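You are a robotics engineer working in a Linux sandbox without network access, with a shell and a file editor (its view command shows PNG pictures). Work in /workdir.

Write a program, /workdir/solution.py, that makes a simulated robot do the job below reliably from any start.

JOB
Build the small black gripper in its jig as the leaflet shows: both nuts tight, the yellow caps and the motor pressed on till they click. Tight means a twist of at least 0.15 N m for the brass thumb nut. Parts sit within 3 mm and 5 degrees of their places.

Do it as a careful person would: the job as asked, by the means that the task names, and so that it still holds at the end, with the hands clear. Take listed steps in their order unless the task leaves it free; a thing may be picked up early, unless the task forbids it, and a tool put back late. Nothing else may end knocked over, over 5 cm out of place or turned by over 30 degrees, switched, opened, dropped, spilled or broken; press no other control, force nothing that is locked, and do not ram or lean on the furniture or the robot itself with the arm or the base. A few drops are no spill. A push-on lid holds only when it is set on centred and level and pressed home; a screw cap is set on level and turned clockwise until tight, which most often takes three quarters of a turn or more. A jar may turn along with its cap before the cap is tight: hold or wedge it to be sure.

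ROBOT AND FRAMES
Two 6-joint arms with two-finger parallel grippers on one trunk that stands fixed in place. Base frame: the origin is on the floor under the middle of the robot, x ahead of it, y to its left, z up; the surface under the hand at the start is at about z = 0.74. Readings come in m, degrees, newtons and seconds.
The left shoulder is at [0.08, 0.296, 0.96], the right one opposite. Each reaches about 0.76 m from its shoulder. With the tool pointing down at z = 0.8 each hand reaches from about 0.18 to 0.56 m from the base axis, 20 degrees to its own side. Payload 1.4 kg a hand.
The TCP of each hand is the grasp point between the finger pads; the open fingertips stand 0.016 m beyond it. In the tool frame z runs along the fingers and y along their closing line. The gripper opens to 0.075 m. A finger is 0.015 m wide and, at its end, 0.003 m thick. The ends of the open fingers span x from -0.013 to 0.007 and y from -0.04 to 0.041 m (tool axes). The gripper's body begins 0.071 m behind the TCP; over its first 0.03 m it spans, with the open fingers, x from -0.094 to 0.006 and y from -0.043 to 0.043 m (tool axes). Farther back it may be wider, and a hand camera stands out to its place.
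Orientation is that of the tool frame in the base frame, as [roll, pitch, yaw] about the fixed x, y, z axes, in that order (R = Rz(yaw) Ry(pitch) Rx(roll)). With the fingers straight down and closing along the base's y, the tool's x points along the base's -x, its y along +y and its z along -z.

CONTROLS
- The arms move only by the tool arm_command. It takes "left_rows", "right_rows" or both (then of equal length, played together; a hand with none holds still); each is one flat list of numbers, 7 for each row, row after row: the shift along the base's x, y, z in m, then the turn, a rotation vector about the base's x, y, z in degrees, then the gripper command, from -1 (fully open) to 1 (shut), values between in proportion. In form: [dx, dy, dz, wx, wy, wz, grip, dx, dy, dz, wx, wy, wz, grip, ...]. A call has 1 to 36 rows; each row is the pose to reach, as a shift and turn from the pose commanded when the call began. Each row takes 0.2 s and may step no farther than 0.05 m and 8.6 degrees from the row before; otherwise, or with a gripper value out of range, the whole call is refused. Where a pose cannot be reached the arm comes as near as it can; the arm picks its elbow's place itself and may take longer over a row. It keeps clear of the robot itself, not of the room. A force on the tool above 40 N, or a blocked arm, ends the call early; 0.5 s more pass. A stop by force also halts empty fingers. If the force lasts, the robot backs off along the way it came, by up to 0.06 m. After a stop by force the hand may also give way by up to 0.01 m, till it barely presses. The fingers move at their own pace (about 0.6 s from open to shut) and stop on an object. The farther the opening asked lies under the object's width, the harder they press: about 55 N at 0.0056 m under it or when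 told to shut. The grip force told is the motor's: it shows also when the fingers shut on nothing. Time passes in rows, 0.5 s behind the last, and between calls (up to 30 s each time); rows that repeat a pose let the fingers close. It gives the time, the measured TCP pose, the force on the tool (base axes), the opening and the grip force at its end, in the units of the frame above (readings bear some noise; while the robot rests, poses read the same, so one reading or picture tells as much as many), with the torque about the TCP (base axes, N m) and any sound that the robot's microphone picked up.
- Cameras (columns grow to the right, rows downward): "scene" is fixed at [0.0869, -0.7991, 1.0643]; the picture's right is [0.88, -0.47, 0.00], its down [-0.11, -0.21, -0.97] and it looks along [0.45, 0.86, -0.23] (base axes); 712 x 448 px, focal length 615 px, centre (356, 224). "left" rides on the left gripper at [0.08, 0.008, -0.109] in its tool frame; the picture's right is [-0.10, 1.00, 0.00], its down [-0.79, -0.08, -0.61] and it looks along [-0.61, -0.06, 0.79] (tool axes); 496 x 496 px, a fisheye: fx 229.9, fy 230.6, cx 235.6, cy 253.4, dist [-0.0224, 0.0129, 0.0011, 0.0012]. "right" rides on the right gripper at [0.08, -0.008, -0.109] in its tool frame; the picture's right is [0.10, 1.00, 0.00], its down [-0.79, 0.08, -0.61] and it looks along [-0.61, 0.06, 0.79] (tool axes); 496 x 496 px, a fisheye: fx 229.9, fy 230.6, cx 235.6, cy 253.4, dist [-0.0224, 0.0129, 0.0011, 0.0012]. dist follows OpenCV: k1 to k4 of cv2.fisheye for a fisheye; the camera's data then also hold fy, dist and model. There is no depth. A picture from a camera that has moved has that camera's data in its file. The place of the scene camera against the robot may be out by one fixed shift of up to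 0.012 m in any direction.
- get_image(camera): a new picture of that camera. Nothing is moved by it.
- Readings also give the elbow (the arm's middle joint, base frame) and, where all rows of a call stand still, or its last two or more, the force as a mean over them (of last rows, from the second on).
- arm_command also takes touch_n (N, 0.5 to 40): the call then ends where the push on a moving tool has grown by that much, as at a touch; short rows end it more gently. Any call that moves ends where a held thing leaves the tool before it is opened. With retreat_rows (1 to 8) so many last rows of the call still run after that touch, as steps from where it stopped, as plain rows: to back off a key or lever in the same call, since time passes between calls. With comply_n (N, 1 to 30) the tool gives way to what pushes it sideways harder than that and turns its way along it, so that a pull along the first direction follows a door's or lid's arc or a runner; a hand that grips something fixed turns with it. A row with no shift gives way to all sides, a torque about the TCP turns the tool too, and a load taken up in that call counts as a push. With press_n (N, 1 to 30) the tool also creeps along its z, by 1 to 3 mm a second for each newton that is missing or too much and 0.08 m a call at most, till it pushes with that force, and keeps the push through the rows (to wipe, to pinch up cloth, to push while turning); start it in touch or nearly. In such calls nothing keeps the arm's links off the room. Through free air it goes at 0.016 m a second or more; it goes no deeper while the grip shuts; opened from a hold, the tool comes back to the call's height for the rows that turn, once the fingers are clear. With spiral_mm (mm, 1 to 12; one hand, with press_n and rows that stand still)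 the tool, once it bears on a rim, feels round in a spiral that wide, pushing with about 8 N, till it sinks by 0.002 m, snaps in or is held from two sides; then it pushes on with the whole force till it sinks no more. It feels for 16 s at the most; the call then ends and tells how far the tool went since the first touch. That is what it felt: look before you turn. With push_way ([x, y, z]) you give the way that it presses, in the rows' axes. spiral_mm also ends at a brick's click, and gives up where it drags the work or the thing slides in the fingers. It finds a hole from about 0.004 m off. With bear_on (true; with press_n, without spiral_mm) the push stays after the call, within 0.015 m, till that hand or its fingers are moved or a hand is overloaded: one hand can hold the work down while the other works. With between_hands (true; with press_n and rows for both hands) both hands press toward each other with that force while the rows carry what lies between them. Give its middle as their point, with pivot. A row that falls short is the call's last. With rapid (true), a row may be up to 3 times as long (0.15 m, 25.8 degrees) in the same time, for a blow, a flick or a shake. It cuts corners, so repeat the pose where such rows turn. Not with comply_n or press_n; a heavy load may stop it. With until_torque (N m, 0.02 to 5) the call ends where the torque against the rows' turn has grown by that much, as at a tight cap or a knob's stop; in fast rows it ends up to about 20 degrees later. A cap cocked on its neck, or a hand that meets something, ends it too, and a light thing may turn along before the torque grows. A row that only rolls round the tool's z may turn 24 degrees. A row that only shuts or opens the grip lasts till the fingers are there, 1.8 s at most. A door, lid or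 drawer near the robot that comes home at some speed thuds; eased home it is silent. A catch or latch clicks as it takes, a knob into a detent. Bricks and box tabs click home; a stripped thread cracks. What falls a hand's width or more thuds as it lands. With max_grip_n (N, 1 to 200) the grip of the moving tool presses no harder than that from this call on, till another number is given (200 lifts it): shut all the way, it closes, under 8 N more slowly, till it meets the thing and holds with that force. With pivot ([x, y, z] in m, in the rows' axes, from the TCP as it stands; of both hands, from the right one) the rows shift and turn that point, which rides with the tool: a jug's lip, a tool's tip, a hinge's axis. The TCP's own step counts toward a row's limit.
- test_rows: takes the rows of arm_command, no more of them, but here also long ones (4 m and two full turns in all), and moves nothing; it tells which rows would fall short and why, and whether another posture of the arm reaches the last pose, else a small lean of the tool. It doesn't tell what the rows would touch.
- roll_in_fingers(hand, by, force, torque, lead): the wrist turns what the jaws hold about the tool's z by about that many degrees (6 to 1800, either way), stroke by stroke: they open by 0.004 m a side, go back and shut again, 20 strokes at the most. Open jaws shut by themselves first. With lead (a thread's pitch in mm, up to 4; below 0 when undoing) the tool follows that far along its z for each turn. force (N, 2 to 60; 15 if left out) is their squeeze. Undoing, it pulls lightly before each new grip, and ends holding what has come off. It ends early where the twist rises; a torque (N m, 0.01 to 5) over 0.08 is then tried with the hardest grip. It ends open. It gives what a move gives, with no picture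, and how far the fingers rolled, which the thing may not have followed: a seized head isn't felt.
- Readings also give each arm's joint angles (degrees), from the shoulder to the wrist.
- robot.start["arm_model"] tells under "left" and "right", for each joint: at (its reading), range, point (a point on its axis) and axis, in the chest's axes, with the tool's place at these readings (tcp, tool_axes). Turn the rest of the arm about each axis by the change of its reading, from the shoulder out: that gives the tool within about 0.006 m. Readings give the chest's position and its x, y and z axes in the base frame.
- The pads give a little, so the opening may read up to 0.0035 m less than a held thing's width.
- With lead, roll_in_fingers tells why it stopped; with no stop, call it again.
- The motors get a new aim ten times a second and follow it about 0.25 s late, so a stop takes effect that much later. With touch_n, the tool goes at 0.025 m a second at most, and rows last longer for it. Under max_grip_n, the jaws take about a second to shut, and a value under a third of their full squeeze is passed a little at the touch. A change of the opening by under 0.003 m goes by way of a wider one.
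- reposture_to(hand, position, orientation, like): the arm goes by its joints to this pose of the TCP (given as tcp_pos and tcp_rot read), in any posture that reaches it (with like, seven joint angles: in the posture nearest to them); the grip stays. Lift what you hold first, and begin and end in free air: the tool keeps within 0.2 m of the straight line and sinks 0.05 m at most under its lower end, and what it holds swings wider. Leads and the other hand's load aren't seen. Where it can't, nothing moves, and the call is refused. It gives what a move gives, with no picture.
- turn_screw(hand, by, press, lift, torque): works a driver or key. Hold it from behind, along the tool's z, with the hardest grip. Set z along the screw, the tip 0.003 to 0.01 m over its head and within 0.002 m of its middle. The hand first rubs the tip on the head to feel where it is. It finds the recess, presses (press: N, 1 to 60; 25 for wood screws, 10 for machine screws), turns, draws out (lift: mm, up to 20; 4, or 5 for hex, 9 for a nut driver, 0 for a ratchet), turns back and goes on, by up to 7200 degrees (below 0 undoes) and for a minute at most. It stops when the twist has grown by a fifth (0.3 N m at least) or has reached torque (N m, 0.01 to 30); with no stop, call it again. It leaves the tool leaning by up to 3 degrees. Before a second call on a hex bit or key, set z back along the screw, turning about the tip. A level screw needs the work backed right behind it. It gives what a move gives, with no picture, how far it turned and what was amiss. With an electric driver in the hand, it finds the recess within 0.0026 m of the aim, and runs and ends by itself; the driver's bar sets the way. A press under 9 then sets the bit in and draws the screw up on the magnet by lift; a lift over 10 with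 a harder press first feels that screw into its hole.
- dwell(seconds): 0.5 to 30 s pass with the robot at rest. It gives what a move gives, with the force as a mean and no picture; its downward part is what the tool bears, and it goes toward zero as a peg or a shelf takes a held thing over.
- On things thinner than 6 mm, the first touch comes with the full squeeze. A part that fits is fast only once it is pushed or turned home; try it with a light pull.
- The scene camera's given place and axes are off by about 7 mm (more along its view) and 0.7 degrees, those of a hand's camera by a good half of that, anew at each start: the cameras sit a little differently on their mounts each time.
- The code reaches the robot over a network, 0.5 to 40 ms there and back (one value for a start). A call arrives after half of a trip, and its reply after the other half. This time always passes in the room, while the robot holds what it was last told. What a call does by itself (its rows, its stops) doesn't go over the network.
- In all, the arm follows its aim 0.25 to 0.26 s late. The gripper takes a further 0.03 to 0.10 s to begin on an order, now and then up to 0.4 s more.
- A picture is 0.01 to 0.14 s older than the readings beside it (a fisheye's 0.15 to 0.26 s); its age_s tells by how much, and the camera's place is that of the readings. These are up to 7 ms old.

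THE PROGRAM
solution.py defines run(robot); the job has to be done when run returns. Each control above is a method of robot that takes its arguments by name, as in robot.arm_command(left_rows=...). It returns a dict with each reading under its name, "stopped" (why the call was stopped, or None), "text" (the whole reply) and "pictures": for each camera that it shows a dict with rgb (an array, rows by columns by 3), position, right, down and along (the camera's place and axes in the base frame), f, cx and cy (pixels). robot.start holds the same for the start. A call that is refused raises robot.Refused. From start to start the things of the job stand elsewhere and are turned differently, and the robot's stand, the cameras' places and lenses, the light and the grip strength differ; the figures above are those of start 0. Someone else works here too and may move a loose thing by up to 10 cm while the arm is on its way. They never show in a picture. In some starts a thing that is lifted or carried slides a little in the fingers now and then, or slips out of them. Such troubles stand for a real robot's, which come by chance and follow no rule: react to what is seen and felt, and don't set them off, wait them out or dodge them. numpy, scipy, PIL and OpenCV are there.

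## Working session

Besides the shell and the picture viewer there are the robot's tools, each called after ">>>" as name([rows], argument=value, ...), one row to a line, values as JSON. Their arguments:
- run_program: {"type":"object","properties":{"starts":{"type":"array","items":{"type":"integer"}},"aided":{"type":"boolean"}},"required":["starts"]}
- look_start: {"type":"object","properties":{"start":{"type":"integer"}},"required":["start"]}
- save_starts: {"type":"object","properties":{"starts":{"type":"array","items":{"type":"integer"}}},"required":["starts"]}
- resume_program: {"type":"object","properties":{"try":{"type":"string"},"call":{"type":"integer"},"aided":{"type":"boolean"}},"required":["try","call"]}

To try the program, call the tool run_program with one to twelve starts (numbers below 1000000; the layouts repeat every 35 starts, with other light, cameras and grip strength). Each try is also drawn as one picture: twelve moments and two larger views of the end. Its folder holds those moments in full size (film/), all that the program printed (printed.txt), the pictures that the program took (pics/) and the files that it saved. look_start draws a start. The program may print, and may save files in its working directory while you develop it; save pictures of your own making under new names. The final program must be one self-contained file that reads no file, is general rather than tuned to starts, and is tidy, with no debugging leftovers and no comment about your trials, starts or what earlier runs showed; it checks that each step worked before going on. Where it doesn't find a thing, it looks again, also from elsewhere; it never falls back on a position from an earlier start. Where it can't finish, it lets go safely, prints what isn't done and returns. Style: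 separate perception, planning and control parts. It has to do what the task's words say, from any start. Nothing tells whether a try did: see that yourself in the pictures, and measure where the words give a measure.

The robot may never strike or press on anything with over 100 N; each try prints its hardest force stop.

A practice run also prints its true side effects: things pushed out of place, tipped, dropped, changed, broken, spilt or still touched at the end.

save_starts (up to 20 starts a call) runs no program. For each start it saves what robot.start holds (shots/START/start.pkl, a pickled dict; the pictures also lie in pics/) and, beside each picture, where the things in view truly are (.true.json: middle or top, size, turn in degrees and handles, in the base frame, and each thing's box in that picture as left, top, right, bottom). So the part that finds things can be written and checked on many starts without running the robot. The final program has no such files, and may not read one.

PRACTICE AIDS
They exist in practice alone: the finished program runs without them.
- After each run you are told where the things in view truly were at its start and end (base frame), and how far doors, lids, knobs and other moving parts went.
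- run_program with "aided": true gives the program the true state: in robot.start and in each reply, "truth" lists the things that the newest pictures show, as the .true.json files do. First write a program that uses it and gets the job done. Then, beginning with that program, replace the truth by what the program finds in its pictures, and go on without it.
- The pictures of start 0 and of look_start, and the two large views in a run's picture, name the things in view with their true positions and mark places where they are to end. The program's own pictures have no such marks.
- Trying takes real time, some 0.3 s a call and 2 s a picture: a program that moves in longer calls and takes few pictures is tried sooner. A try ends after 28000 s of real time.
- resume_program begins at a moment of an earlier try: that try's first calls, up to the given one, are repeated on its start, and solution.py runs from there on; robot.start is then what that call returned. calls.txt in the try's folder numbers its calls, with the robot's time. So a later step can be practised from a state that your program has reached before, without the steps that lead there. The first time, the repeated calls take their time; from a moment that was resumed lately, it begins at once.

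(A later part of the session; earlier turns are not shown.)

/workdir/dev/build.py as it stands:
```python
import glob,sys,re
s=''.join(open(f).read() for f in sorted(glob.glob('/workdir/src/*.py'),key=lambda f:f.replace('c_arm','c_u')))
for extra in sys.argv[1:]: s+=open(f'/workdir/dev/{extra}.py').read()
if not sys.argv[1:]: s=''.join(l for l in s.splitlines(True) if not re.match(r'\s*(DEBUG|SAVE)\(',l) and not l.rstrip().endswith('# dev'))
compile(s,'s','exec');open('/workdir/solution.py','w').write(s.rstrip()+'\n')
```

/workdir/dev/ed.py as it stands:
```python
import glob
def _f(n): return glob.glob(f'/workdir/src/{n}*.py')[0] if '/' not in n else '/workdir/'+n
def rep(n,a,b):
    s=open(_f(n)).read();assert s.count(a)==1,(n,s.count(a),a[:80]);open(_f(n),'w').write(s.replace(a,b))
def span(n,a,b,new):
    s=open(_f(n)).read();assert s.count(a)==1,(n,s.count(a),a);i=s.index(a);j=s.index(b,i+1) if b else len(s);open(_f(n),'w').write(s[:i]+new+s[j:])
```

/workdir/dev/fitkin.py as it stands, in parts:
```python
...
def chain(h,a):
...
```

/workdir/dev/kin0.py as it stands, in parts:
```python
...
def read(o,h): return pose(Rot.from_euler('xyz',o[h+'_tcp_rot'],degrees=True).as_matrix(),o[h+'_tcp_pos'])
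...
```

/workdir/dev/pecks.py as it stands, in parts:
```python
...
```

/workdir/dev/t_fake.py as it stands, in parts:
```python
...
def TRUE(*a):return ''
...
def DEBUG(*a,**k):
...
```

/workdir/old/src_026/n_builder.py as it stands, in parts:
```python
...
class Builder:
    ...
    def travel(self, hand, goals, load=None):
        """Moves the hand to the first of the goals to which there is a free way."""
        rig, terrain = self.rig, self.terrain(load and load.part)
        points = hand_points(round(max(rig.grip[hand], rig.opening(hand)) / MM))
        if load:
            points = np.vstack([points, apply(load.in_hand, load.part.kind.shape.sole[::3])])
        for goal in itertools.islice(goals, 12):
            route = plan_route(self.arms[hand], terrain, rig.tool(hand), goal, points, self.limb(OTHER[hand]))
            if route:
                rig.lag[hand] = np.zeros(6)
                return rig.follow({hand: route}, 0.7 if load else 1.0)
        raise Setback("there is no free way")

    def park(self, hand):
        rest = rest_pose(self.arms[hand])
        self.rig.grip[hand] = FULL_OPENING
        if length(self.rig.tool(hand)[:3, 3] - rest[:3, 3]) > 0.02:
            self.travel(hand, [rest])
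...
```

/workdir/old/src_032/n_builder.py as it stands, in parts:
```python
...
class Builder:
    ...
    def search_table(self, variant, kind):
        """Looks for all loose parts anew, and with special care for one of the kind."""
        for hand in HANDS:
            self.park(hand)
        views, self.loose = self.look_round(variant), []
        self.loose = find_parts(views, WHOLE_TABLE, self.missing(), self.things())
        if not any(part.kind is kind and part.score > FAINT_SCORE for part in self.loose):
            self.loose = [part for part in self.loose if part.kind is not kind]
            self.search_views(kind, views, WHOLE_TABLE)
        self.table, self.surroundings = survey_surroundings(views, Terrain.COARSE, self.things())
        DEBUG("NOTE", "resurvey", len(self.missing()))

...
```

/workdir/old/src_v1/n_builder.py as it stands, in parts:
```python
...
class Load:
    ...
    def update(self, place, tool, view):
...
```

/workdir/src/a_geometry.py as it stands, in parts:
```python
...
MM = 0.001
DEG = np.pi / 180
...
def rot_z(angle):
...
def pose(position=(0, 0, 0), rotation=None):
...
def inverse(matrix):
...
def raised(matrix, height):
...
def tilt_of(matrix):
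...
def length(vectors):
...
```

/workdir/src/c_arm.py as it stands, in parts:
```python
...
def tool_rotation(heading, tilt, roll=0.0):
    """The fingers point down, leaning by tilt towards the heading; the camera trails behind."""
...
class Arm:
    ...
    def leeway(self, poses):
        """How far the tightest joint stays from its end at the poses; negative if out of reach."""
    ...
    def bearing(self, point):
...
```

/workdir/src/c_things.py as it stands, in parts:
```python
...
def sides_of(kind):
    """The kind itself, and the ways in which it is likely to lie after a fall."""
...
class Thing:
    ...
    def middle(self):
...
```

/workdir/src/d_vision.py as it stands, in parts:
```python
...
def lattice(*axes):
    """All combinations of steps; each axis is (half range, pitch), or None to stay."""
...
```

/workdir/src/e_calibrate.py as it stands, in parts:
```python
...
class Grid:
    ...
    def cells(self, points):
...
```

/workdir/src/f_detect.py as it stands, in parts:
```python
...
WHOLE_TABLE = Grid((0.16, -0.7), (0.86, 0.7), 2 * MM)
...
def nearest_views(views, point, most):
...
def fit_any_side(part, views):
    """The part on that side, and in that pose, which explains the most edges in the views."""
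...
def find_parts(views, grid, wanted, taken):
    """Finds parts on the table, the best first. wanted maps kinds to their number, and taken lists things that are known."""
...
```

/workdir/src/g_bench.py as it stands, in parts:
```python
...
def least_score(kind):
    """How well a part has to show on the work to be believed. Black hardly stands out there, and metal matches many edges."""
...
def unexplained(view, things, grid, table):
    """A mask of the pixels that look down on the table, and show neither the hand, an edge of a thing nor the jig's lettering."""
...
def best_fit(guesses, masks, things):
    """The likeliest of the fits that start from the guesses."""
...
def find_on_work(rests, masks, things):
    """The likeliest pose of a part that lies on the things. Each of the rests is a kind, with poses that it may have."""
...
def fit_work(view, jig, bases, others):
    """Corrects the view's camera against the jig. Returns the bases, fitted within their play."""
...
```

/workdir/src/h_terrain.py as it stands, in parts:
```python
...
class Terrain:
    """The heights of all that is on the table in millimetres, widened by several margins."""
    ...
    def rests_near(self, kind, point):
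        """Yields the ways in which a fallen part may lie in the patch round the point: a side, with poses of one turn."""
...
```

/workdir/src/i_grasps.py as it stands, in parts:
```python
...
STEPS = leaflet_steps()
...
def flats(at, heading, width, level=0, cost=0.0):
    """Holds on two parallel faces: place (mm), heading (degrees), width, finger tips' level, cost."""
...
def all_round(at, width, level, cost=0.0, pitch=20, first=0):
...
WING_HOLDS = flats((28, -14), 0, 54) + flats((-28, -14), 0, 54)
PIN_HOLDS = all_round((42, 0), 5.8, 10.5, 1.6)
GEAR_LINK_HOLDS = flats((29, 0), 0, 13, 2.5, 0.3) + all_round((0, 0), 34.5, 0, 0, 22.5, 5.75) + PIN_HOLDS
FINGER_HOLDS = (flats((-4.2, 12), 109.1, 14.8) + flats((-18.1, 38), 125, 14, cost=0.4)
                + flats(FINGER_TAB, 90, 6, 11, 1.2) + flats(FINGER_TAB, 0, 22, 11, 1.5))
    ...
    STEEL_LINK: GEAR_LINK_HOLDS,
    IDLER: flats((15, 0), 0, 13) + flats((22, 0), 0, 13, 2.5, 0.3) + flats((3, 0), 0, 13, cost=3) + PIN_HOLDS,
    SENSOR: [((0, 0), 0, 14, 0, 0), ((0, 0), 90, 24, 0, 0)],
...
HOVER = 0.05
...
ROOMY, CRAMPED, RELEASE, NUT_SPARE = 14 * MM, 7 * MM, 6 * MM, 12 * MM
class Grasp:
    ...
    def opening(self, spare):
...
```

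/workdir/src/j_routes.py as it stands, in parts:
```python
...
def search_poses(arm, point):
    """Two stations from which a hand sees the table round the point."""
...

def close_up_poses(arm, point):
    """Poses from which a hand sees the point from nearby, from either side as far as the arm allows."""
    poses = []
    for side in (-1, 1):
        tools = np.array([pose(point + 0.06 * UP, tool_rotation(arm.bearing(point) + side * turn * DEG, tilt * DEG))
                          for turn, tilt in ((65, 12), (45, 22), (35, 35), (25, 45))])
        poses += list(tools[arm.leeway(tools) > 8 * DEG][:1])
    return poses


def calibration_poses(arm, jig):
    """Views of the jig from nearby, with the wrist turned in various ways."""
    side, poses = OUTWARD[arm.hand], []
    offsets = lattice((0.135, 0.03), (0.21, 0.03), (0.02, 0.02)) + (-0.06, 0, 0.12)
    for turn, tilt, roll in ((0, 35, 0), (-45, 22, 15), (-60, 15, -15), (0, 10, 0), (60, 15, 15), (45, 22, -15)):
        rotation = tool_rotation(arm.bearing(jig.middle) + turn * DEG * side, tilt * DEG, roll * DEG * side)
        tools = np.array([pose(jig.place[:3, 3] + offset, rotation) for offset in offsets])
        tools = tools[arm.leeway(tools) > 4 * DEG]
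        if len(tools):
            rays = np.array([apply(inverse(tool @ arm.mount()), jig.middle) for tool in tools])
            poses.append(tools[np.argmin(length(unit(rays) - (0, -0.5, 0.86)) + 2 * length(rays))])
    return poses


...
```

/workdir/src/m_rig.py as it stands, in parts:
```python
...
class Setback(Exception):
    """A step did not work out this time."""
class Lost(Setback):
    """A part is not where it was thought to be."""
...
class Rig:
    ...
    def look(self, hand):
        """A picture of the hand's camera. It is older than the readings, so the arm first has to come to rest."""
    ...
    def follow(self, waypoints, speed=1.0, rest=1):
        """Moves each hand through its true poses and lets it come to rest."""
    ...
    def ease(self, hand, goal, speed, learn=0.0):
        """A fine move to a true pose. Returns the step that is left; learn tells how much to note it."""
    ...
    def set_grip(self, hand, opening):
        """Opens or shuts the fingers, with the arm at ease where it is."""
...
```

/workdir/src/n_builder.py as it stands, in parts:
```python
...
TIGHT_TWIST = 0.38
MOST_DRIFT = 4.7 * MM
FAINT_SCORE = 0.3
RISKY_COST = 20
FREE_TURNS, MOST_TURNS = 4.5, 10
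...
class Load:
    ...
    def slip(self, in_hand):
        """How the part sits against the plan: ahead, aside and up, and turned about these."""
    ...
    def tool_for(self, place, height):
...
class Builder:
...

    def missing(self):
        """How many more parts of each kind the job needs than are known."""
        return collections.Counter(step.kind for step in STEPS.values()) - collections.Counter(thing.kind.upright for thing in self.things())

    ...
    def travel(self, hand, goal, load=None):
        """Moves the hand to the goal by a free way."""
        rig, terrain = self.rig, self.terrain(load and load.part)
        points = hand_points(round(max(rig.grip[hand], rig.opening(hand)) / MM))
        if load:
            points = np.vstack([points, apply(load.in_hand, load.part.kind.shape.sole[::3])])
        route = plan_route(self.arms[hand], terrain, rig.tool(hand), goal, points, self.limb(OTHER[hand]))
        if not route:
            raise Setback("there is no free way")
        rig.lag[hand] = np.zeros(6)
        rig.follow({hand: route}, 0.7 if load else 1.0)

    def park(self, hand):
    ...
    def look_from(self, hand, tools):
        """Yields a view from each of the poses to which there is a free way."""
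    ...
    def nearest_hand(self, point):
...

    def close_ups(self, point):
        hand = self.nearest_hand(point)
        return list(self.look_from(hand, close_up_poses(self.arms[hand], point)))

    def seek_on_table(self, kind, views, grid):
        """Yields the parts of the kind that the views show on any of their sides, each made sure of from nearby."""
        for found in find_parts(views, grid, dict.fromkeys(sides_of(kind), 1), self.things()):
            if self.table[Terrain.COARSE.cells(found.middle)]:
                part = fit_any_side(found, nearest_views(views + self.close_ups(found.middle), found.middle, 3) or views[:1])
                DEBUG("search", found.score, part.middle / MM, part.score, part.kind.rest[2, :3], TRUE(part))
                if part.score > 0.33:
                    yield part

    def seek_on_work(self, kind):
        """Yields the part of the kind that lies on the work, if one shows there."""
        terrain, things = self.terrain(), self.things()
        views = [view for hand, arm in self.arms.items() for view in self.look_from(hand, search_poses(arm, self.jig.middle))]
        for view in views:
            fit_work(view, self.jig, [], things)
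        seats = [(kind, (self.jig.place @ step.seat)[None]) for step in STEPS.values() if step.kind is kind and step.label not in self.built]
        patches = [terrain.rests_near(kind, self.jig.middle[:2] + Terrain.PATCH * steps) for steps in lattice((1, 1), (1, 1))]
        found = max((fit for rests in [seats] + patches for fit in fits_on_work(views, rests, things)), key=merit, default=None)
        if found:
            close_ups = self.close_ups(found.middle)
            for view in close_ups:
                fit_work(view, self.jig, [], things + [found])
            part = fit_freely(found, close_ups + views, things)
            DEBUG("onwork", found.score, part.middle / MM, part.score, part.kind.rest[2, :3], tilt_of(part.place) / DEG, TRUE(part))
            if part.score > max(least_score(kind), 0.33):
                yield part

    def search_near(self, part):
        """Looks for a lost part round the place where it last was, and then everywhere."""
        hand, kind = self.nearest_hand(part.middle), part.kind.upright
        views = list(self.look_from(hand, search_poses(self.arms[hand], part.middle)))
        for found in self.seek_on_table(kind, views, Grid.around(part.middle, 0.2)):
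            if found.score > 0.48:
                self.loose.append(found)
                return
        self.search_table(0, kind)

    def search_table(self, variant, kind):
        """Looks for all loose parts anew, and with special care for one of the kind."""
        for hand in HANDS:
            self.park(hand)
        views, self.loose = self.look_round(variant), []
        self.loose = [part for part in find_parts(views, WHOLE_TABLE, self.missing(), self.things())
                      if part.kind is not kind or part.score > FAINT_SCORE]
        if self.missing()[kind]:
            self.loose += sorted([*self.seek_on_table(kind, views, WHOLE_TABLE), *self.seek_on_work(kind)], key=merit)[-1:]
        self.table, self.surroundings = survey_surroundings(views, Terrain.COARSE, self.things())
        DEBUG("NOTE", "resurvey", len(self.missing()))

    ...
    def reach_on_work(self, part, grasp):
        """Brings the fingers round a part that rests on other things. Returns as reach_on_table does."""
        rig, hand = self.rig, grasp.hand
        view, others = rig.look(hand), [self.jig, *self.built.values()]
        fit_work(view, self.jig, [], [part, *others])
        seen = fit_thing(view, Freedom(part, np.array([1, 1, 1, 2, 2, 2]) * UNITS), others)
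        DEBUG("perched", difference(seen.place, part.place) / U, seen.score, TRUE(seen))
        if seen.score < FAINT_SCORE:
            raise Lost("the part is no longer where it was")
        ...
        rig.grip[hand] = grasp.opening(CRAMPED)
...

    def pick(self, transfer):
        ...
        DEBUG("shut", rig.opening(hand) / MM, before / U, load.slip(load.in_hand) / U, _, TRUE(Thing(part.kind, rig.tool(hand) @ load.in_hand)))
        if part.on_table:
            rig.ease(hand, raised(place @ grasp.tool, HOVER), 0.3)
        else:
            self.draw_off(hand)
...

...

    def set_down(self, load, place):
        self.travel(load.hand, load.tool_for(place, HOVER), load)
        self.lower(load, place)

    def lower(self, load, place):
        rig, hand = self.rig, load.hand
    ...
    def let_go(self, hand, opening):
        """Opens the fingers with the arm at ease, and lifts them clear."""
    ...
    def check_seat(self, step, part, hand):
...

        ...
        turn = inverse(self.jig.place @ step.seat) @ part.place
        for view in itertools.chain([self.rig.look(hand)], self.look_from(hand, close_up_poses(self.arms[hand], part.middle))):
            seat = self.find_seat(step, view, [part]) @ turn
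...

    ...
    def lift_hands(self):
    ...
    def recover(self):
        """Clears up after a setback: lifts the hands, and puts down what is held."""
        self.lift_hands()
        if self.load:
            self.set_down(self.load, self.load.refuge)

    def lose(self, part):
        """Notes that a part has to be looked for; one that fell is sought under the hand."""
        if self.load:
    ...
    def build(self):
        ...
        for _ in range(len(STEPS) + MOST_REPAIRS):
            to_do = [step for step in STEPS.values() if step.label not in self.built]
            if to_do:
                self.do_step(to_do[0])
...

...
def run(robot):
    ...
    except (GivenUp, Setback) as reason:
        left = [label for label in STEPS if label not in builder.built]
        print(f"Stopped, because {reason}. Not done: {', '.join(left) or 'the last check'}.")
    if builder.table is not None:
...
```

```bash
cd /workdir && sed -n 60,191p src/f_detect.py; cat dev/t_fake.py
```

```text
    wood = (view.free_pixels()[2::4, 2::4] > 0) & (coarse[..., 1] - coarse[..., 2] > 0.36)
    table = np.zeros_like(coarse) + np.median(coarse[wood] if wood.any() else coarse.reshape(-1, 3), 0)
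    for tolerance in ((0.5, 0.07, 0.09), (0.25, 0.05, 0.06)):
        wood = (length((coarse - table) / tolerance) < 1).astype(np.float32)
        share = cv2.GaussianBlur(wood, (0, 0), 6)[..., None] + 0.02
        table += cv2.GaussianBlur((coarse - table) * wood[..., None], (0, 0), 6) / share
    return tones - cv2.resize(table, tones.shape[:2])


@functools.lru_cache(maxsize=None)
def outline_patterns(kind, cell):
    """Weights that are positive on the part as seen from above and negative around it, for each turn."""
    reach = cell * np.ceil((kind.shape.radius + 7 * MM) / cell)
    patch = Grid((-reach, -reach), (reach + cell / 2, reach + cell / 2), cell)
    patterns = []
    for yaw in np.linspace(0, kind.period, max(1, round(kind.period * kind.shape.radius / (6 * MM))), endpoint=False):
        inside = kind.shape.height_at(patch.points(0) @ rot_z(yaw) + kind.shape.middle) > 0
        gap = ndimage.distance_transform_edt(~inside) * cell
        around = (gap > 2.5 * MM) & (gap < 7 * MM)
        patterns.append((yaw, np.float32(inside / inside.sum() - around / around.sum())))
    return patterns


def nearest_views(views, point, most):
    def sees(view):
        hand, place = view.own_hand(4 * MM)
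        into = inverse(view.camera @ place)
        return view.shows(view.pixels_of(point)) and not hand.hides(apply(into, [point]), apply(into, view.camera[:3, 3]))[0]

    return sorted(filter(sees, views), key=lambda view: length(view.camera[:3, 3] - point))[:most]


def fit_level(kind, guess, views, span=5 * MM, depth=2 * MM, scatter=1.0):
    """A part that rests on the table near the guess, as the views show it."""
    def sighting(view, i):
        return Sighting(view, kind.shape, lambda x: inverse(view.camera) @ nudged(guess, np.r_[x[:3] + x[i:i + 3], 0, 0, x[3]]),
                        [view.own_hand()])

    sightings = [sighting(view, 4 + 3 * i) for i, view in enumerate(views)]
    turn, pitch = min(kind.period / 2, 0.8 * span / kind.shape.radius, 20 * DEG), min(span / 4, 1.5 * MM)
    steps = lattice((span, pitch), (span, pitch), None, (turn, turn / 3) if turn else None)
    start, _ = sweep(sightings, np.zeros(4 + 3 * len(views)), np.pad(steps, ((0, 0), (0, 3 * len(views)))))
    x, _ = align(sightings, [span, span, depth, turn + 1e-6] + [scatter * ARM_SCATTER[0]] * 3 * len(views), start, (4, 3))
    extent = sum(sighting.share.sum() for sighting in sightings)
    return Thing(kind, nudged(guess, np.r_[x[:3], 0, 0, x[3]]), mean_support(sightings), extent)


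def fit_either_way(kind, guess, views, **options):
    """As fit_level, but an idler link is also tried end for end, for only its pin tells the ends apart."""
    guesses = [guess, guess @ flat_pose(*2 * kind.shape.middle[:2], 0, np.pi)] if kind is IDLER else [guess]
    return max((fit_level(kind, guess, views, **options) for guess in guesses), key=lambda part: part.score)


def merit(fit):
    """How many more edges a fit explains than chance would; an upright part is a little likelier."""
    return (fit.score - 0.34) * fit.extent * (1.1 if fit.kind is fit.kind.upright else 1)


def fit_any_side(part, views):
    """The part on that side, and in that pose, which explains the most edges in the views."""
    return max((fit_level(side, flat_pose(*part.middle[:2], TABLE, yaw) @ pose(-side.shape.middle * (1, 1, 0)), views, 12 * MM, 0.3 * MM)
                for side in sides_of(part.kind.upright) for yaw in np.arange(0, side.period or 1e-6, 20 * DEG)), key=merit)


def find_parts(views, grid, wanted, taken):
    """Finds parts on the table, the best first. wanted maps kinds to their number, and taken lists things that are known."""
    flat, found = TopView(views, grid), []
    for kind, count in wanted.items():
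        top_view = flat if kind.shown_at < 20 * MM else TopView(views, grid, kind.shown_at)
        for match, guess in top_view.candidates(kind, 2 * count + 3 if kind.period > np.pi else count + 3):
            closest = nearest_views(views, apply(guess, kind.shape.middle), 3)
            if closest and not any(thing.overlaps(Thing(kind, guess)) for thing in taken):
                found.append(fit_either_way(kind, guess, closest, scatter=2.0))
                found[-1].score *= match
    chosen = []
    for part in sorted(found, key=lambda part: -part.score):
        if part.score > 0.15 and sum(other.kind is part.kind for other in chosen) < wanted[part.kind] \
                and not any(other.overlaps(part) for other in chosen):
            chosen.append(part)
    return chosen


def find_again(part, view, taken, depth):
    """A part on the table as one close view shows it. It may have been moved."""
    seen = fit_either_way(part.kind, part.place, [view], depth=depth)
    if seen.score < 0.55:
        for found in find_parts([view], Grid.around(part.middle, 0.16), {part.kind: 1}, taken):
            rival = fit_level(part.kind, found.place, [view], depth=depth)
            if rival.score > max(seen.score + 0.1, 0.45):
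                return rival
    return seen


def bare_table(view, points):
    """For each point: 1 if the view shows bare table behind it, -1 if something else, 0 if nothing."""
    tones = table_tones(view)
    other = length(np.dstack([tones[..., 0] + 0.1, tones[..., 1:]]) / (0.6, 0.08, 0.09)) > 1
    other = cv2.dilate(cv2.medianBlur(other.astype(np.uint8), 3), np.ones((3, 3)))
    verdicts = view.free_pixels() * (1 - 2 * other.astype(np.float32))
    return np.array([sample(verdicts, view.pixels_of(layer)) for layer in points]).round().astype(np.int8)


def survey_surroundings(views, grid, things):
    """Where on the table a part may lie, and the heights of all that is not among the things.

    Space is free where some view shows bare table through it. Thin shiny things escape that
    test, so the middle of every broad patch counts as tall. A leaflet is a ramp.
    """
    layers = [grid.points(level) for level in np.arange(0, 0.1, 0.01)]
    free, solid = np.zeros((2, len(layers)) + grid.shape, bool)
    for view in views:
        verdicts = bare_table(view, layers)
        free, solid = free | (verdicts > 0), solid | (verdicts < 0)
    beyond_front = np.maximum.accumulate(free[0].mean(1) > 0.3)
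    within_left = np.maximum.accumulate(free[0].mean(0)[::-1] > 0.3)[::-1]
    table = ndimage.binary_erosion(np.outer(beyond_front, within_left), iterations=3, border_value=1)
    known = np.zeros(grid.shape, bool)
    for thing in things:
        known[grid.cells(apply(thing.place, thing.kind.shape.sole))] = True
    unknown = table & solid[0] & ~free[0] & ~ndimage.binary_dilation(known, iterations=2)
    unknown = ndimage.binary_opening(ndimage.binary_closing(unknown), np.ones((2, 2)))
    heights = np.logical_and.accumulate(~free, 0).sum(0) * 0.01 * unknown
    broad = ndimage.distance_transform_edt(unknown) * grid.cell > 0.021
    heights[ndimage.binary_dilation(broad) | (heights > 0.095)] = 0.2
    blobs, count = ndimage.label(unknown)
    for blob in (blobs == number for number in range(1, count + 1)):
        if blob.sum() * grid.cell ** 2 > 0.02:
            ramp = (np.cumsum(blob, 0) - 1) * grid.cell / np.tan(LEAFLET_LEAN)
            heights[blob], table[blob] = ndimage.maximum_filter1d(ramp, 9, 1)[blob] + 3 * MM, False
    return table, heights


exec(open('/workdir/dev/load.py').read())
def fit_level(k,p,*a,**o): return Thing(k,p)
def SAVE(*a):pass
def TRUE(*a):return ''
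def fit_work(v,j,bases,o): return bases
def fit_thing(v,f,o=()): return f.thing
rng=np.random.default_rng(int(time.time()))
def fit_seated(v,k,s,o): return Thing(k,s),"right" if rng.random()>RESEAT else "askew"
_pick=Builder.pick
def pick(s,tr):
    s.rig.opening=lambda h:max(s.rig.grip[h],tr.grasp.width if h==tr.grasp.hand else 0);return _pick(s,tr)
Builder.pick=pick
Builder.search_near=lambda s,p:(s.loose.append(p),print(" near",p.kind.name,end=";"))
_sd=Builder.screw_down
def sd(s,*a):
    global RESEAT
    s.rig.opening=lambda h:max(s.rig.grip[h],.023);r,RESEAT=RESEAT,0;ok=_sd(s,*a);RESEAT=r;return ok
Builder.screw_down=sd
Rig.has_heard=lambda s,w:w=='snap'
Rig.twist=lambda s,h,p:0.5
def DEBUG(*a,**k):
    global last
    if a and a[0]=='==': last=a
    if a and (a[0]=='setback' or a[0]=='==' and a[-1]>9 or a[0]=='stroke' and a[-1]<100): print('  ',*[round(x,1) if isinstance(x,float) else x for x in a[1:]],end=';')
RESEAT=float(sys.argv[2])
for n in sys.argv[3:]:
    b=Builder(Fake(0));t0=time.time()
    if '_' in n: s=state(n,1);b.jig,b.loose,b.table,b.surroundings=s.jig,s.loose,s.table,s.surroundings;arms=s.arms
    else:
        arms,views,jig,P=survey(int(n));b.jig,b.loose=jig,P;b.table,b.surroundings=survey_surroundings(views[:12],Terrain.COARSE,P+[jig])
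    for h in HANDS: b.arms[h].errors=arms[h].errors
    for p in b.loose:
        if rng.random()<float(sys.argv[1]):
            room=b.terrain(p).room(b.table)
            for _ in range(50):
                d=rot_z(rng.uniform(0,7))@(rng.uniform(.03,.1),0,0);m=p.middle+d
                if room[Terrain.COARSE.cells(m)]>p.kind.shape.radius+.01 and m[0]>.21 and min(length((m-a.base)[:2]) for a in arms.values())<.68: p.place=pose(d)@p.place;break
    print(n,end=':')
    try:
        b.build()
        b.withdraw()
    except Exception as e: print(' FAIL',repr(e),last,end='')
    print(' sim %.0f cpu %.0f'%(b.rig.robot.t,time.time()-t0),flush=True)
```

```bash
cd /workdir && ls; ls runs 2>/dev/null | tail -14; cat dev/lg; grep -l "pad: the part does not go on" */034_*/printed.txt; cat dev/sm.py
```

```text
dev
old
pics
runs
shots
solution.py
src
start0
033_start32
034_start140
034_start141
034_start143
034_start146
034_start149
034_start151
034_start153
034_start154
034_start156
034_start159
034_start65
034_start67
index.txt
#!/bin/bash
sed -e 's/  */ /g; s/\[ /[/g; s/-0\.0\b/0/g; s/\b0\.0\b/0/g; s/\b0\././g' /workdir/runs/$1/log.txt | awk -v a=${2:-0} -v b=${3:-99999} '($1+0>0) && ($1>=a && $1<=b)' | cut -c1-${W:-220}
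runs/034_start153/printed.txt
runs/034_start65/printed.txt
import sys,re,glob
for d in sorted(sum([glob.glob(f'/workdir/runs/{a}*') for a in sys.argv[1:]],[])):
    out=[];n=0;first=None
    for l in open(d+'/log.txt'):
        w=l.split()
        if len(w)<2: continue
        if w[1]=='==':
            m=re.match(r'\s*\d+ == (.*) (left|right) ([\d.]+) (-?[\d.]+) (\w+)',l)
            out.append(' '+''.join(x[0] for x in m[1].split()[:-1])+m[1].split()[-1][:3].title()+('' if m[5]=='True' else '>'))
        elif w[1]=='peck': out.append('.')
        elif w[1]=='setback': out.append('[%s@%s]'%(' '.join(w[-2:]),w[0]))
        elif w[1]=='SAVED' and w[2]=='dropped': out.append('[DROP@%s]'%w[0])
        elif w[1]=='NOTE': out.append('[%s@%s]'%(' '.join(w[2:]),w[0]))
        elif 'heard' in l and 'snap' not in l: out.append('{%s@%s}'%(l.split('heard: ')[1].split()[0],w[0]))
        elif re.match(r'\S*(Error|Lost|Setback)',w[0]): out.append(' !'+l[:50].strip())
    print(d.split('start')[1]+':',re.sub(r'\.+',lambda m:'' if len(m[0])==1 else str(len(m[0])),''.join(out)))
```

```bash
cd /workdir && python dev/sm.py 034_start153 034_start65; grep -n -E "search|hover|shut|setback|NOTE|==" runs/034_start153/log.txt | sed -e 's/  */ /g' | awk -F: '{print $2}' | awk '$1>600' | cut -c1-150 | head -60
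```

```text
153:  Bod lgLin2 rgLin> rgLin[DROP [-134 04 -00]@170][setback dropped@170][resurvey 0@232] rgLin> rgLin liLin riLin2 Sen Pin lFin rFin> rFin liCap lgCap riCap rgCap lPad rPad>[the part@640]{thud@644}[resurvey 0@679] rPad[free way@700][its seat@712][resurvey 0@784] lPad> lPad3 rPad[of reach@858][its seat@867][resurvey 0@938] lPad> lPad6 rPad[slid@1026]15[go on@1091][its seat@1103][resurvey 0@1175] lPad> lPad rPad[slid@1243]15[go on@1308][its seat@1320][resurvey 0@1391] lPad> lPad rPad[slid@1464]15[go on@1529][its seat@1541][resurvey 0@1612] lPad> lPad rPad[of reach@1684][its seat@1693][resurvey 0@1765] lPad> lPad8 rPad[slid@1865]15[go on@1930][its seat@1942]
65:  Bod lgLin rgLin[DROP [-306 -344 -00]@141][setback dropped@141] rgLin liLin> liLin riLin Sen Pin2 lFin rFin liCap lgCap riCap rgCap[it did@473] rgCap lPad rPad15[go on@622] rPad15[go on@725] rPad10 Cov> Cov[DROP [-763 114 -00]@860][setback dropped@860][resurvey 1@917][resurvey 0@968][resurvey 1@1019][resurvey 0@1070]
604 shut 14.00 [-1.9 -0.0 -1.3 -0.0 0.4 0.0] [ 2.3 0.1 -1.0 -0.0 1.1 0.2] 0.53 
623 == right pad right 30.00 52.00 False 13.34
629 hover [ 5.4 -2.2 -0.5 1.1] 0.56
638 shut 0.00
640 setback the fingers missed the part
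679 NOTE resurvey 0
687 == right pad right 15.00 40.00 True 3.38
691 hover [ 0.8 -2.5 0.1 -0.3] 0.32
699 shut 15.20 [-0.8 0.0 -0.1 -0.0 0.2 -0.0] [-2.5 0.2 -0.1 -0.2 -0.2 -0.5] 0.36 
700 setback there is no free way
712 setback the part has come out of its seat
731 search 0.32 [674.0 16.6 755.1] 0.41 [-0.0 -1.0 -0.0] 
763 search 0.19 [660.5 -15.4 747.7] 0.31 [-1.0 -0.0 0.0] 
784 NOTE resurvey 0
784 == left pad left 15.00 45.00 False 6.58
793 shut 14.20 [-0.6 -0.0 0.2 -0.0 0.2 0.0] [-1.4 0.1 1.8 0.0 0.2 -0.0] 0.41 
803 == left pad left 15.00 45.00 True 4.55
806 hover [ 1.5 -5.8 -0.6 0.0] 0.71
814 shut 14.20 [-2.9 -0.0 -1.7 -0.0 0.3 -0.0] [ 1.4 -0.1 -0.6 -0.1 0.4 -0.1] 0.53 
841 == right pad right 15.00 40.00 True 3.38
845 hover [-4.3 -0.8 0.5 0.1] 0.46
853 shut 15.20 [ 0.2 0.0 0.4 0.0 0.1 -0.0] [-0.7 0.0 0.2 -0.0 -0.1 -0.0] 0.31 
858 setback a pose is out of reach
867 setback the part has come out of its seat
886 search 0.32 [672.3 16.8 755.2] 0.44 [-0.0 -1.0 -0.0] 
918 search 0.16 [659.7 1.0 755.1] 0.30 [-0.0 -1.0 -0.0] 
938 NOTE resurvey 0
938 == left pad left 15.00 45.00 False 6.58
947 shut 14.00 [-1.4 -0.0 -1.5 0.0 0.1 -0.0] [-0.2 -0.1 -0.6 -0.0 0.4 0.2] 0.52 
957 == left pad left 15.00 45.00 True 4.55
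960 hover [ 2.1 -5.2 -0.6 -0.6] 0.69
968 shut 13.80 [-0.3 -0.0 -0.5 -0.0 0.4 0.0] [ 1.5 0.1 -1.6 -0.1 0.9 -0.1] 0.48 
1009 == right pad right 15.00 40.00 True 3.38
1013 hover [-4.1 -0.8 0.6 -0.2] 0.44
1021 shut 15.20 [ 0.9 0.0 0.3 -0.0 0.0 0.0] [-0.3 0.1 0.1 -0.0 -0.2 -0.1] 0.32 
1026 NOTE slid
1091 setback the part does not go on
1103 setback the part has come out of its seat
1122 search 0.32 [672.8 14.2 755.1] 0.44 [-0.0 -1.0 -0.0] 
1154 search 0.18 [661.1 -2.1 755.0] 0.30 [-0.0 -1.0 -0.0] 
1175 NOTE resurvey 0
1175 == left pad left 15.00 45.00 False 6.58
1186 shut 14.00 [-1.1 -0.0 -1.3 0.0 0.5 0.0] [ 1.1 -0.1 -0.4 0.0 1.4 0.2] 0.50 
1196 == left pad left 15.00 45.00 True 4.55
1199 hover [ 4.0 -5.1 -0.5 -0.2] 0.71
1207 shut 14.00 [-1.2 -0.0 -0.1 -0.0 0.0 -0.0] [ 1.4 -0.0 0.0 -0.1 0.1 0.0] 0.59 
1226 == right pad right 15.00 40.00 True 3.38
1230 hover [-4.0 -0.9 0.4 0.1] 0.46
1238 shut 15.20 [-0.2 0.0 0.3 -0.0 0.1 0.0] [-0.2 0.2 0.5 -0.0 0.2 -0.3] 0.35 
1243 NOTE slid
1308 setback the part does not go on
1320 setback the part has come out of its seat
1339 search 0.32 [672.0 14.9 755.2] 0.43 [-0.0 -1.0 -0.0] 
1371 search 0.22 [648.2 5.5 754.8] 0.34 [-0.0 -1.0 -0.0] 
1391 NOTE resurvey 0
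1391 == left pad left 15.00 45.00 False 6.58
1405 shut 14.00 [-1.1 -0.0 -1.3 -0.0 0.2 0.0] [ 0.1 0.0 -0.4 0.0 0.5 -0.1] 0.50 
1415 == left pad left 15.00 45.00 True 4.55
1418 hover [ 0.8 -4.4 -0.8 -0.2] 0.69
1428 shut 14.00 [-0.5 -0.0 -0.2 -0.0 0.2 0.0] [ 2.6 0.1 -0.4 -0.0 0.5 0.1] 0.52 
```

```bash
cd /workdir && cat dev/load.py; ls shots | tr '\n' ' '; python - <<'E'
import json
d=json.load(open(__import__('glob').glob('/workdir/shots/3/pics/*scene.true.json')[0]));print(str(d)[:900])
E
```

```text
import glob,pickle,sys,time
for _f in sorted(glob.glob('/workdir/src/*.py'),key=lambda f:f.replace('c_arm','c_u')): exec(compile(open(_f).read(),_f,'exec'))
np.set_printoptions(precision=2,suppress=True,linewidth=220)
U=np.r_[[MM]*3,[DEG]*3]
def DEBUG(*a,**k):
    if a: print(*a)
def calls(run):
    f=open(glob.glob(f'/workdir/runs/{run}/calls.pkl')[0],'rb')
    while True:
        try: yield pickle.load(f)
        except EOFError: return
def montage(ims,n,f='/tmp/a.png'):
    ims=list(ims)
    while len(ims)%n: ims.append(ims[0]*0)
    cv2.imwrite(f,np.vstack([np.hstack(ims[i:i+n]) for i in range(0,len(ims),n)]))
def draw(view,sights,scale=3,crop=None,centre=None,gamma=1):
    im=cv2.resize(view.rgb[...,::-1],None,fx=scale,fy=scale,interpolation=cv2.INTER_CUBIC)
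    if gamma!=1: im=(255*(im/255.)**gamma).astype('u1')
    for s in sights:
        for q,m in zip(s.pixels,s.edges.materials): cv2.circle(im,tuple(np.round(((q+0.5)*scale-0.5)*8).astype(int)),5,(0,0,255) if MATERIALS[m] not in('crease','red') else (255,255,0),-1,cv2.LINE_AA,3)
    if crop:
        if centre is None: P=sights[-1].pixels;centre=(P.min(0)+P.max(0))/2
        im=cv2.getRectSubPix(im,(crop,crop),tuple(map(float,np.array(centre)*scale)))
    return cv2.rotate(im,cv2.ROTATE_180)
class Fake:
    """ideal robot, for checking moves"""
    class Refused(Exception): pass
    def __init__(s,n=0):
        s.start=pickle.load(open(f'/workdir/shots/{n}/start.pkl','rb'));s.o=dict(s.start,stopped=None,text='');s.t=0
    def get_image(s,camera): return s.start
    def dwell(s,seconds): s.t+=seconds;return s.o
    def arm_command(s,**k):
        for h in HANDS:
            if h+'_rows' in k:
                r=np.array(k[h+'_rows']).reshape(-1,7);assert np.isfinite(r).all();d=np.diff(np.vstack([np.zeros(7),r]),axis=0);assert length(d[:,:3]).max()<0.05
                s.o[h+'_tcp_pos']=s.o[h+'_tcp_pos']+r[-1,:3];s.o[h+'_tcp_rot']=(Rotation.from_rotvec(r[-1,3:6],degrees=True)*Rotation.from_euler('xyz',s.o[h+'_tcp_rot'],degrees=True)).as_euler('xyz',degrees=True)
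        s.t+=0.5+0.2*len(r);return s.o
class Replay:
    """answers with the recorded replies"""
    class Refused(Exception): pass
    def __init__(s,run): s.it=calls(run);s.start=next(s.it)[2];s.n=0
    def _next(s,name):
        n,k,o=next(s.it);s.n+=1;assert n==name,(s.n,n,name);s.args=k;return o
    def get_image(s,**k): return s._next('get_image')
    def dwell(s,**k): return s._next('dwell')
    def arm_command(s,**k): return s._next('arm_command')
def truth(n):
    import json;T={}
    for f in glob.glob(f'/workdir/shots/{n%35}/pics/*.true.json'):
        for t in json.load(open(f))['things']: T[t['name'],tuple(t['centre'])]=t
    return list(T.values())
NAMES={'gripper body':'body','left gripper finger':'left finger','right gripper finger':'right finger','finger pad':'pad','drive pinion':'pinion','gear sensor':'sensor','gripper cover':'cover','pin cap':'cap','brass thumb nut':'nut','gripper motor':'motor'}
def true_parts(n):
    out=[]
    for t in truth(n):
        k=NAMES.get(t['name'],t['name'])
        if k in SHAPES: out.append((k,flat_pose(*t['centre'][:2],TABLE,t['yaw']*DEG)@pose(-SHAPES[k].middle*[1,1,0])))
    return out
KINDS={k.name:k for k in list(globals().values()) if isinstance(k,Kind)}
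def survey(n):
    arms,views,jig,_=pickle.load(open(f'/tmp/sv{n}.pkl','rb'))
    return arms,views,Thing(JIG,jig),[Thing(KINDS[k],p) for k,p in pickle.load(open(f'/tmp/parts{n}.pkl','rb'))]
class _Un(pickle.Unpickler):
    def persistent_load(s,p): return None if p[0]=='robot' else globals()[p[1]] if p[0]=='class' else KINDS[p[1]] if p[0]=='kind' else max(sides_of(KINDS[p[1]]),key=lambda s:s.rest[2,:3]@p[2])
def state(run,n=99999):
    fs=[f for f in sorted(glob.glob(f'/workdir/runs/{run}/state*.pkl')) if int(f[-8:-4])<=n] or sorted(glob.glob(f'/workdir/runs/{run}/state*.pkl'))[:1]
    return _Un(open(fs[-1],'rb')).load()[1]
def first_call(run):
    l=open(f'/workdir/runs/{run}/log.txt').readline().split()
    return int(l[0]) if l[1]=='resumed' else 0
def history(run,arms=None):
    """yields n, name, args, reply, rig (state after the call), view"""
    it=calls(run);r=Replay(run);rig=Rig(r);rig.arms=arms or state(run).arms;next(it)
    for n,(name,k,o) in enumerate(it,1+first_call(run)):
        v=None
        if name=='get_image': h=k['camera'];v=View(o['pictures'][h],rig.arms[h],rig.joints[h],rig.trend[h],rig.opening(h))
        elif 'left_tcp_pos' in o:
            rig.reading=o
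            for h,arm in rig.arms.items():
                j=arm.backward(rig._read_pose(h));rig.trend[h]=np.clip(rig.trend[h]+(j-rig.joints[h])/(0.25*DEG),-1,1);rig.joints[h]=j
        yield n,name,k,o,rig,v
def crop(v,centre,sc=4,size=(380,300),pts=(),gamma=.6):
    c=v.pixels_of(np.asarray(centre));M=np.array([[-sc,0,size[0]/2+sc*c[0]],[0,-sc,size[1]/2+sc*c[1]]])
    im=cv2.warpAffine(v.rgb[...,::-1],M,size,flags=cv2.INTER_CUBIC);im=(255*(im/255.)**gamma).astype('u1')
    for P,col in zip(pts,((255,0,255),(255,255,0),(0,255,0),(0,0,255))):
        for q in v.pixels_of(P)@M[:,:2].T+M[:,2]: cv2.circle(im,tuple(np.round(q*8).astype(int)),4,col,-1,cv2.LINE_AA,3)
    return im
def lines(run,word):
    return [(int(l.split()[0]),l.split(None,1)[1].strip()) for l in open(f'/workdir/runs/{run}/log.txt') if len(l.split())>1 and l.split()[0].isdigit() and l.split(None,1)[1].startswith(word)]
def true_of(o,kind,near):
    T=[t for t in o['truth'] if kind.name.split()[-1] in t['name'].split()[-1] and (kind.name.split()[0] in t['name'])]
    return min(T,key=lambda t:length(np.array(t['centre'])-near)) if T else None
def records(pat,test=lambda r:True):
    for f in sorted(glob.glob(f'/tmp/set_{pat}*.pkl')):
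        for r in pickle.load(open(f,'rb')):
            if test(r): yield r
def true_pose(t,kind): return flat_pose(*t['centre'],t['yaw']*DEG)@pose(-kind.shape.middle)
def edge_pts(kind,q,v): return apply(q,kind.shape.edges_from(apply(inverse(q),v.camera[:3,3])).points)
0 1 10 11 12 13 14 15 16 17 18 19 2 3 4 5 6 7 8 9 {'time_s': 0.0, 'things': [{'name': 'gripper body', 'centre': [0.614, 0.124, 0.757], 'size': [0.11, 0.093, 0.035], 'yaw': -163.0, 'tilt': 0, 'foot_top_z': [0.74, 0.775], 'box': [342, 212, 399, 244]}, {'name': 'brass gear link', 'centre': [0.508, 0.383, 0.752], 'size': [0.066, 0.035, 0.024], 'yaw': 45.0, 'tilt': 0, 'foot_top_z': [0.74, 0.764], 'box': [255, 199, 274, 216]}, {'name': 'idler link', 'centre': [0.594, 0.356, 0.752], 'size': [0.055, 0.013, 0.024], 'yaw': -50.0, 'tilt': 0, 'foot_top_z': [0.74, 0.764], 'box': [296, 200, 320, 211]}, {'name': 'left gripper finger', 'centre': [0.366, 0.259, 0.753], 'size': [0.042, 0.09, 0.025], 'yaw': 171.0, 'tilt': 0, 'foot_top_z': [0.74, 0.765], 'box': [212, 227, 230, 247]}, {'name': 'finger pad', 'centre': [0.349, 0.36, 0.748], 'size': [0.015, 0.03, 0.016], 'yaw': 33.0, 'tilt': 0, 'foot_top_z': [0.74, 0.756], 'box': [189, 217, 205, 229]}, {'name'
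```

```bash
cd /workdir && cat > /tmp/e.py <<'E'
exec(open('dev/ed.py').read())
span('n_','    def close_ups(self, point):','    def search_near(self, part):','''    def close_ups(self, point):
        hand = self.nearest_hand(point)
        return self.look_from(hand, close_up_poses(self.arms[hand], point))

    def examine(self, found, views):
        """A part that has been found on the table, made sure of from nearby; it may turn out to lie on another side."""
        part = fit_any_side(found, nearest_views([*views, *self.close_ups(found.middle)], found.middle, 3) or views[:1])
        DEBUG("search", found.score, part.middle / MM, part.score, part.kind.rest[2, :3], TRUE(part))
        return part

    def seek_on_table(self, kind, views, grid):
        """Yields the parts of the kind that the views show on any of their sides."""
        for found in find_parts(views, grid, dict.fromkeys(sides_of(kind), 1), self.things()):
            if self.table[Terrain.COARSE.cells(found.middle)]:
                part = self.examine(found, views)
                if part.score > 0.33:
                    yield part

    def seek_on_work(self, kind):
        """Yields the part of the kind that lies on the work, if one shows there."""
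        def masks_of(views, *hidden_by):
            for view in views:
                fit_work(view, self.jig, [], [*things, *hidden_by])
                yield view, unexplained(view, things, Terrain.COARSE, self.table)

        things, masks = self.things(), {}
        for hand, arm in self.arms.items():
            masks.update(masks_of(self.look_from(hand, search_poses(arm, self.jig.middle))))
        terrain = Terrain(np.zeros_like(self.surroundings), things)
        seats = [(kind, (self.jig.place @ step.seat)[None]) for step in self.steps_left() if step.kind is kind]
        patches = [terrain.rests_near(kind, self.jig.middle[:2] + Terrain.PATCH * steps) for steps in lattice((1, 1), (1, 1))]
        if masks:
            found = find_on_work(itertools.chain(seats, *patches), masks, things)
            masks.update(masks_of(self.close_ups(found.middle), found))
            part = best_fit([found], masks, things)
            DEBUG("onwork", found.score, part.middle / MM, part.score, part.kind.rest[2, :3], tilt_of(part.place) / DEG, TRUE(part))
            if part.score > least_score(kind) - ASTRAY_ALLOWANCE:
                yield part

''')
rep('n_','''        self.loose = [part for part in find_parts(views, WHOLE_TABLE, self.missing(), self.things())
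                      if part.kind is not kind or part.score > FAINT_SCORE]
''','''        self.loose = find_parts(views, WHOLE_TABLE, self.missing(), self.things())
        self.loose = [self.examine(part, views) if part.kind is kind else part
                      for part in self.loose if part.kind is not kind or part.score > FAINT_SCORE]
''')
rep('n_','FAINT_SCORE = 0.3\n','FAINT_SCORE, ASTRAY_ALLOWANCE = 0.3, 0.06\n')
rep('n_','''TRUE(seen))
        if seen.score < FAINT_SCORE:''','''TRUE(seen))
        if seen.score < min(FAINT_SCORE, least_score(part.kind) - ASTRAY_ALLOWANCE):''')
rep('n_','''    def missing(self):''','''    def steps_left(self):
        return [step for step in STEPS.values() if step.label not in self.built]

    def missing(self):''')
rep('n_','''            to_do = [step for step in STEPS.values() if step.label not in self.built]
''','''            to_do = self.steps_left()
''')
rep('n_','''        left = [label for label in STEPS if label not in builder.built]
''','''        left = [step.label for step in builder.steps_left()]
''')
rep('n_','''itertools.chain([self.rig.look(hand)], self.look_from(hand, close_up_poses(self.arms[hand], part.middle))):''','''itertools.chain([self.rig.look(hand)], self.close_ups(part.middle)):''')
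span('j_','def close_up_poses','def calibration_poses','''def close_up_poses(arm, point):
    """Poses from which a hand sees the point from nearby, from either side as far as the arm allows."""
    poses = []
    for side in (-1, 1):
        tools = np.array([pose(point, rot_z(arm.bearing(point) + side * turn * DEG)) @ pose((-back, 0, 0.06), tool_rotation(0, tilt * DEG))
                          for turn, tilt, back in ((65, 12, 0), (45, 22, 0), (35, 35, 0), (25, 45, 0), (22, 48, 0.03), (20, 50, 0.06))])
        poses += list(tools[arm.leeway(tools) > 8 * DEG][:1])
    return poses or search_poses(arm, point)


''')
rep('n_','''        """Moves the hand to the goal by a free way."""''','''        """Moves the hand to the goal by a free way. Empty fingers close up if there is none otherwise."""''')
rep('n_','''        if not route:
            raise Setback("there is no free way")
        rig.lag[hand] = np.zeros(6)
        rig.follow({hand: route}, 0.7 if load else 1.0)
''','''        if route:
            rig.lag[hand] = np.zeros(6)
            rig.follow({hand: route}, 0.7 if load else 1.0)
        elif rig.grip[hand] > NARROW_OPENING:
            rig.set_grip(hand, NARROW_OPENING)
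            self.travel(hand, goal)
        else:
            raise Setback("there is no free way")
''')
rep('n_','MOST_DRIFT = 4.7 * MM\n','MOST_DRIFT, MOST_SLIP = 4.7 * MM, 8 * MM\nNARROW_OPENING = 25 * MM\n')
rep('n_','''        if self.load:
            self.set_down(self.load, self.load.refuge)
''','''        if self.load:
            part = self.load.part
            self.set_down(self.load, self.load.refuge)
            self.lose(part)
''')
rep('n_','''lifts the hands, and puts down what is held."""
        self.lift_hands()''','''lifts the hands, and puts down what is held, to be looked at afresh."""
        self.lift_hands()''')
rep('n_','''    def set_down(self, load, place):
''','''    def set_down(self, load, place):
        """Puts the part on the table. If it has slid too far for the arm to follow, the hand goes down as first planned."""
        if self.arms[load.hand].leeway(np.array([load.tool_for(place, 0), load.tool_for(place, HOVER)])).min() < 2 * DEG:
            load.reckoned = inverse(load.grasp.tool)
''')
rep('n_','''        if part.on_table:
            rig.ease(hand, raised(place @ grasp.tool, HOVER), 0.3)
''','''        if length(load.slip(load.in_hand)[:3]) > MOST_SLIP:
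            self.let_go(hand, grasp.opening(RELEASE))
            raise Lost("the part sits badly in the fingers")
        if part.on_table:
            rig.ease(hand, raised(place @ grasp.tool, HOVER), 0.3)
''')
rep('i_','''PIN_HOLDS = all_round((42, 0), 5.8, 10.5, 1.6)
GEAR_LINK_HOLDS = flats((29, 0), 0, 13, 2.5, 0.3) + all_round((0, 0), 34.5, 0, 0, 22.5, 5.75) + PIN_HOLDS
''','''GEAR_LINK_HOLDS = flats((29, 0), 0, 13, 2.5, 0.3) + all_round((0, 0), 34.5, 0, 0, 22.5, 5.75) + all_round((42, 0), 5.8, 10.5, 3.5)
''')
rep('i_','''flats((3, 0), 0, 13, cost=3) + PIN_HOLDS,''','''flats((3, 0), 0, 13, cost=3) + all_round((42, 0), 5.8, 10.5, 1.6),''')
E
python /tmp/e.py; python dev/build.py x1 harness; python dev/pecks.py 2>&1 | tail -30; python dev/pads.py 2>&1 | tail -20
```

```text
('body', 'lo') 32 pecks [3, 3, 3, 3, 3] ok [ 0.7 -0.1] [0.6 0.5] drift [-0.  -0.3] winning [1.5 0. ]
('body', 'mid') 12 pecks [] ok [ 0.7 -0.4] [0.4 0.6] drift  winning 
('cap', 'lo') 59 pecks [2, 2, 2, 2, 2, 4, 4] ok [-0.2  0.1] [0.8 1.3] drift [1.  0.2] winning [-1.3  0. ]
('cap', 'mid') 118 pecks [2, 2, 2, 2, 2, 2, 2, 2, 2, 2, 2, 2, 2, 4, 5] ok [-0.7 -0.6] [1.7 1.6] drift [0.5 0.5] winning [-1.  -0.1]
('cover', 'lo') 22 pecks [2, 2, 6, 6] ok [-0.1 -0.3] [0.7 0.8] drift [0.4 0.1] winning [-0.2  0.5]
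('cover', 'mid') 13 pecks [15, 15, 15, 15, 15] ok [-0.3  0.3] [0.5 0.7] drift [0.5 0.5] winning 
('finger', 'lo') 39 pecks [2, 2, 2] ok [-0.5  0.1] [0.7 0.5] drift [-0.5 -0.4] winning [-1.  0.]
('finger', 'mid') 41 pecks [2, 3, 3, 5] ok [-0.1 -0. ] [0.8 0.6] drift [1.8 0.1] winning [ 0.6 -0.2]
('gear', 'lo') 41 pecks [2, 3] ok [0.2 0.1] [0.7 0.7] drift [-0.4 -0.1] winning [0.2 0. ]
('gear', 'mid') 43 pecks [2, 2, 2, 2, 2, 2, 2, 2, 2, 2, 4, 4] ok [-0.7 -0.1] [1.  0.7] drift [2.2 0.2] winning [-1.2  0. ]
('idler', 'hi') 3 pecks [2] ok [-0.8 -0. ] [1.1 1.3] drift [4.6 1.6] winning [-2.  0.]
('idler', 'lo') 17 pecks [2, 2, 2, 3, 6] ok [0.3 0.2] [0.7 0.8] drift [ 0.  -2.1] winning [-0.2  0.2]
('idler', 'mid') 63 pecks [2, 2, 2, 2, 2, 14, 14, 14] ok [-0.3  0.1] [0.9 0.7] drift [-0.4  0.7] winning [-0.6 -0.2]
('motor', 'lo') 25 pecks [] ok [-0.5 -0.1] [0.6 0.7] drift  winning 
('motor', 'mid') 4 pecks [] ok [-0.1 -0.1] [0.2 0.9] drift  winning 
('nut', 'lo') 42 pecks [2, 2, 2, 2, 8, 14] ok [0.1 0.1] [0.7 0.5] drift [-0.   0.6] winning [-1.7  0.3]
('nut', 'mid') 17 pecks [2, 4] ok [ 0.  -0.1] [0.8 0.6] drift [0.3 0.5] winning [-1.5  0. ]
('pad', 'hi') 14 pecks [2, 2, 4, 12, 15, 15] ok [-1.4 -0.5] [1.8 0.7] drift [1.6 0.9] winning [-3.5  0. ]
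('pad', 'mid') 73 pecks [2, 2, 2, 2, 2, 2, 2, 2, 3, 4, 4, 4, 4, 10, 14, 14, 14, 15, 15, 15] ok [-0.7 -0.3] [1.  0.9] drift [ 1.  -0.2] winning [-0.5 -0.1]
('pinion', 'lo') 42 pecks [2, 2, 2, 2, 2, 2, 2, 2, 2, 2, 2, 3, 3, 3, 3, 4, 4, 4, 6, 8] ok [-0.3 -0. ] [0.6 0.5] drift [0.3 0.5] winning [-0.8  0. ]
('pinion', 'mid') 5 pecks [2, 4, 4, 8] ok [-0.6 -0.4] [0.8 0.6] drift [1.  1.3] winning [-1.6  0.2]
('sensor', 'lo') 35 pecks [2, 3, 4] ok [-0.   0.3] [0.7 0.7] drift [1.8 0.4] winning [-0.5  0. ]
('sensor', 'mid') 5 pecks [] ok [-0.2 -0.6] [1.2 0.5] drift  winning 
Traceback (most recent call last):
  File "/workdir/dev/pads.py", line 12, in <module>
    cur=dict(run=run,n=w[0],lab=' '.join(w[2:-5]),hand=w[-5],width=w[-4],tilt=w[-3],pecks=[],watch=[],held=[]) if w[-2]=='True' and sys.argv[1] in l else None
                                                                                                                                    ~~~~~~~~^^^
IndexError: list index out of range
```

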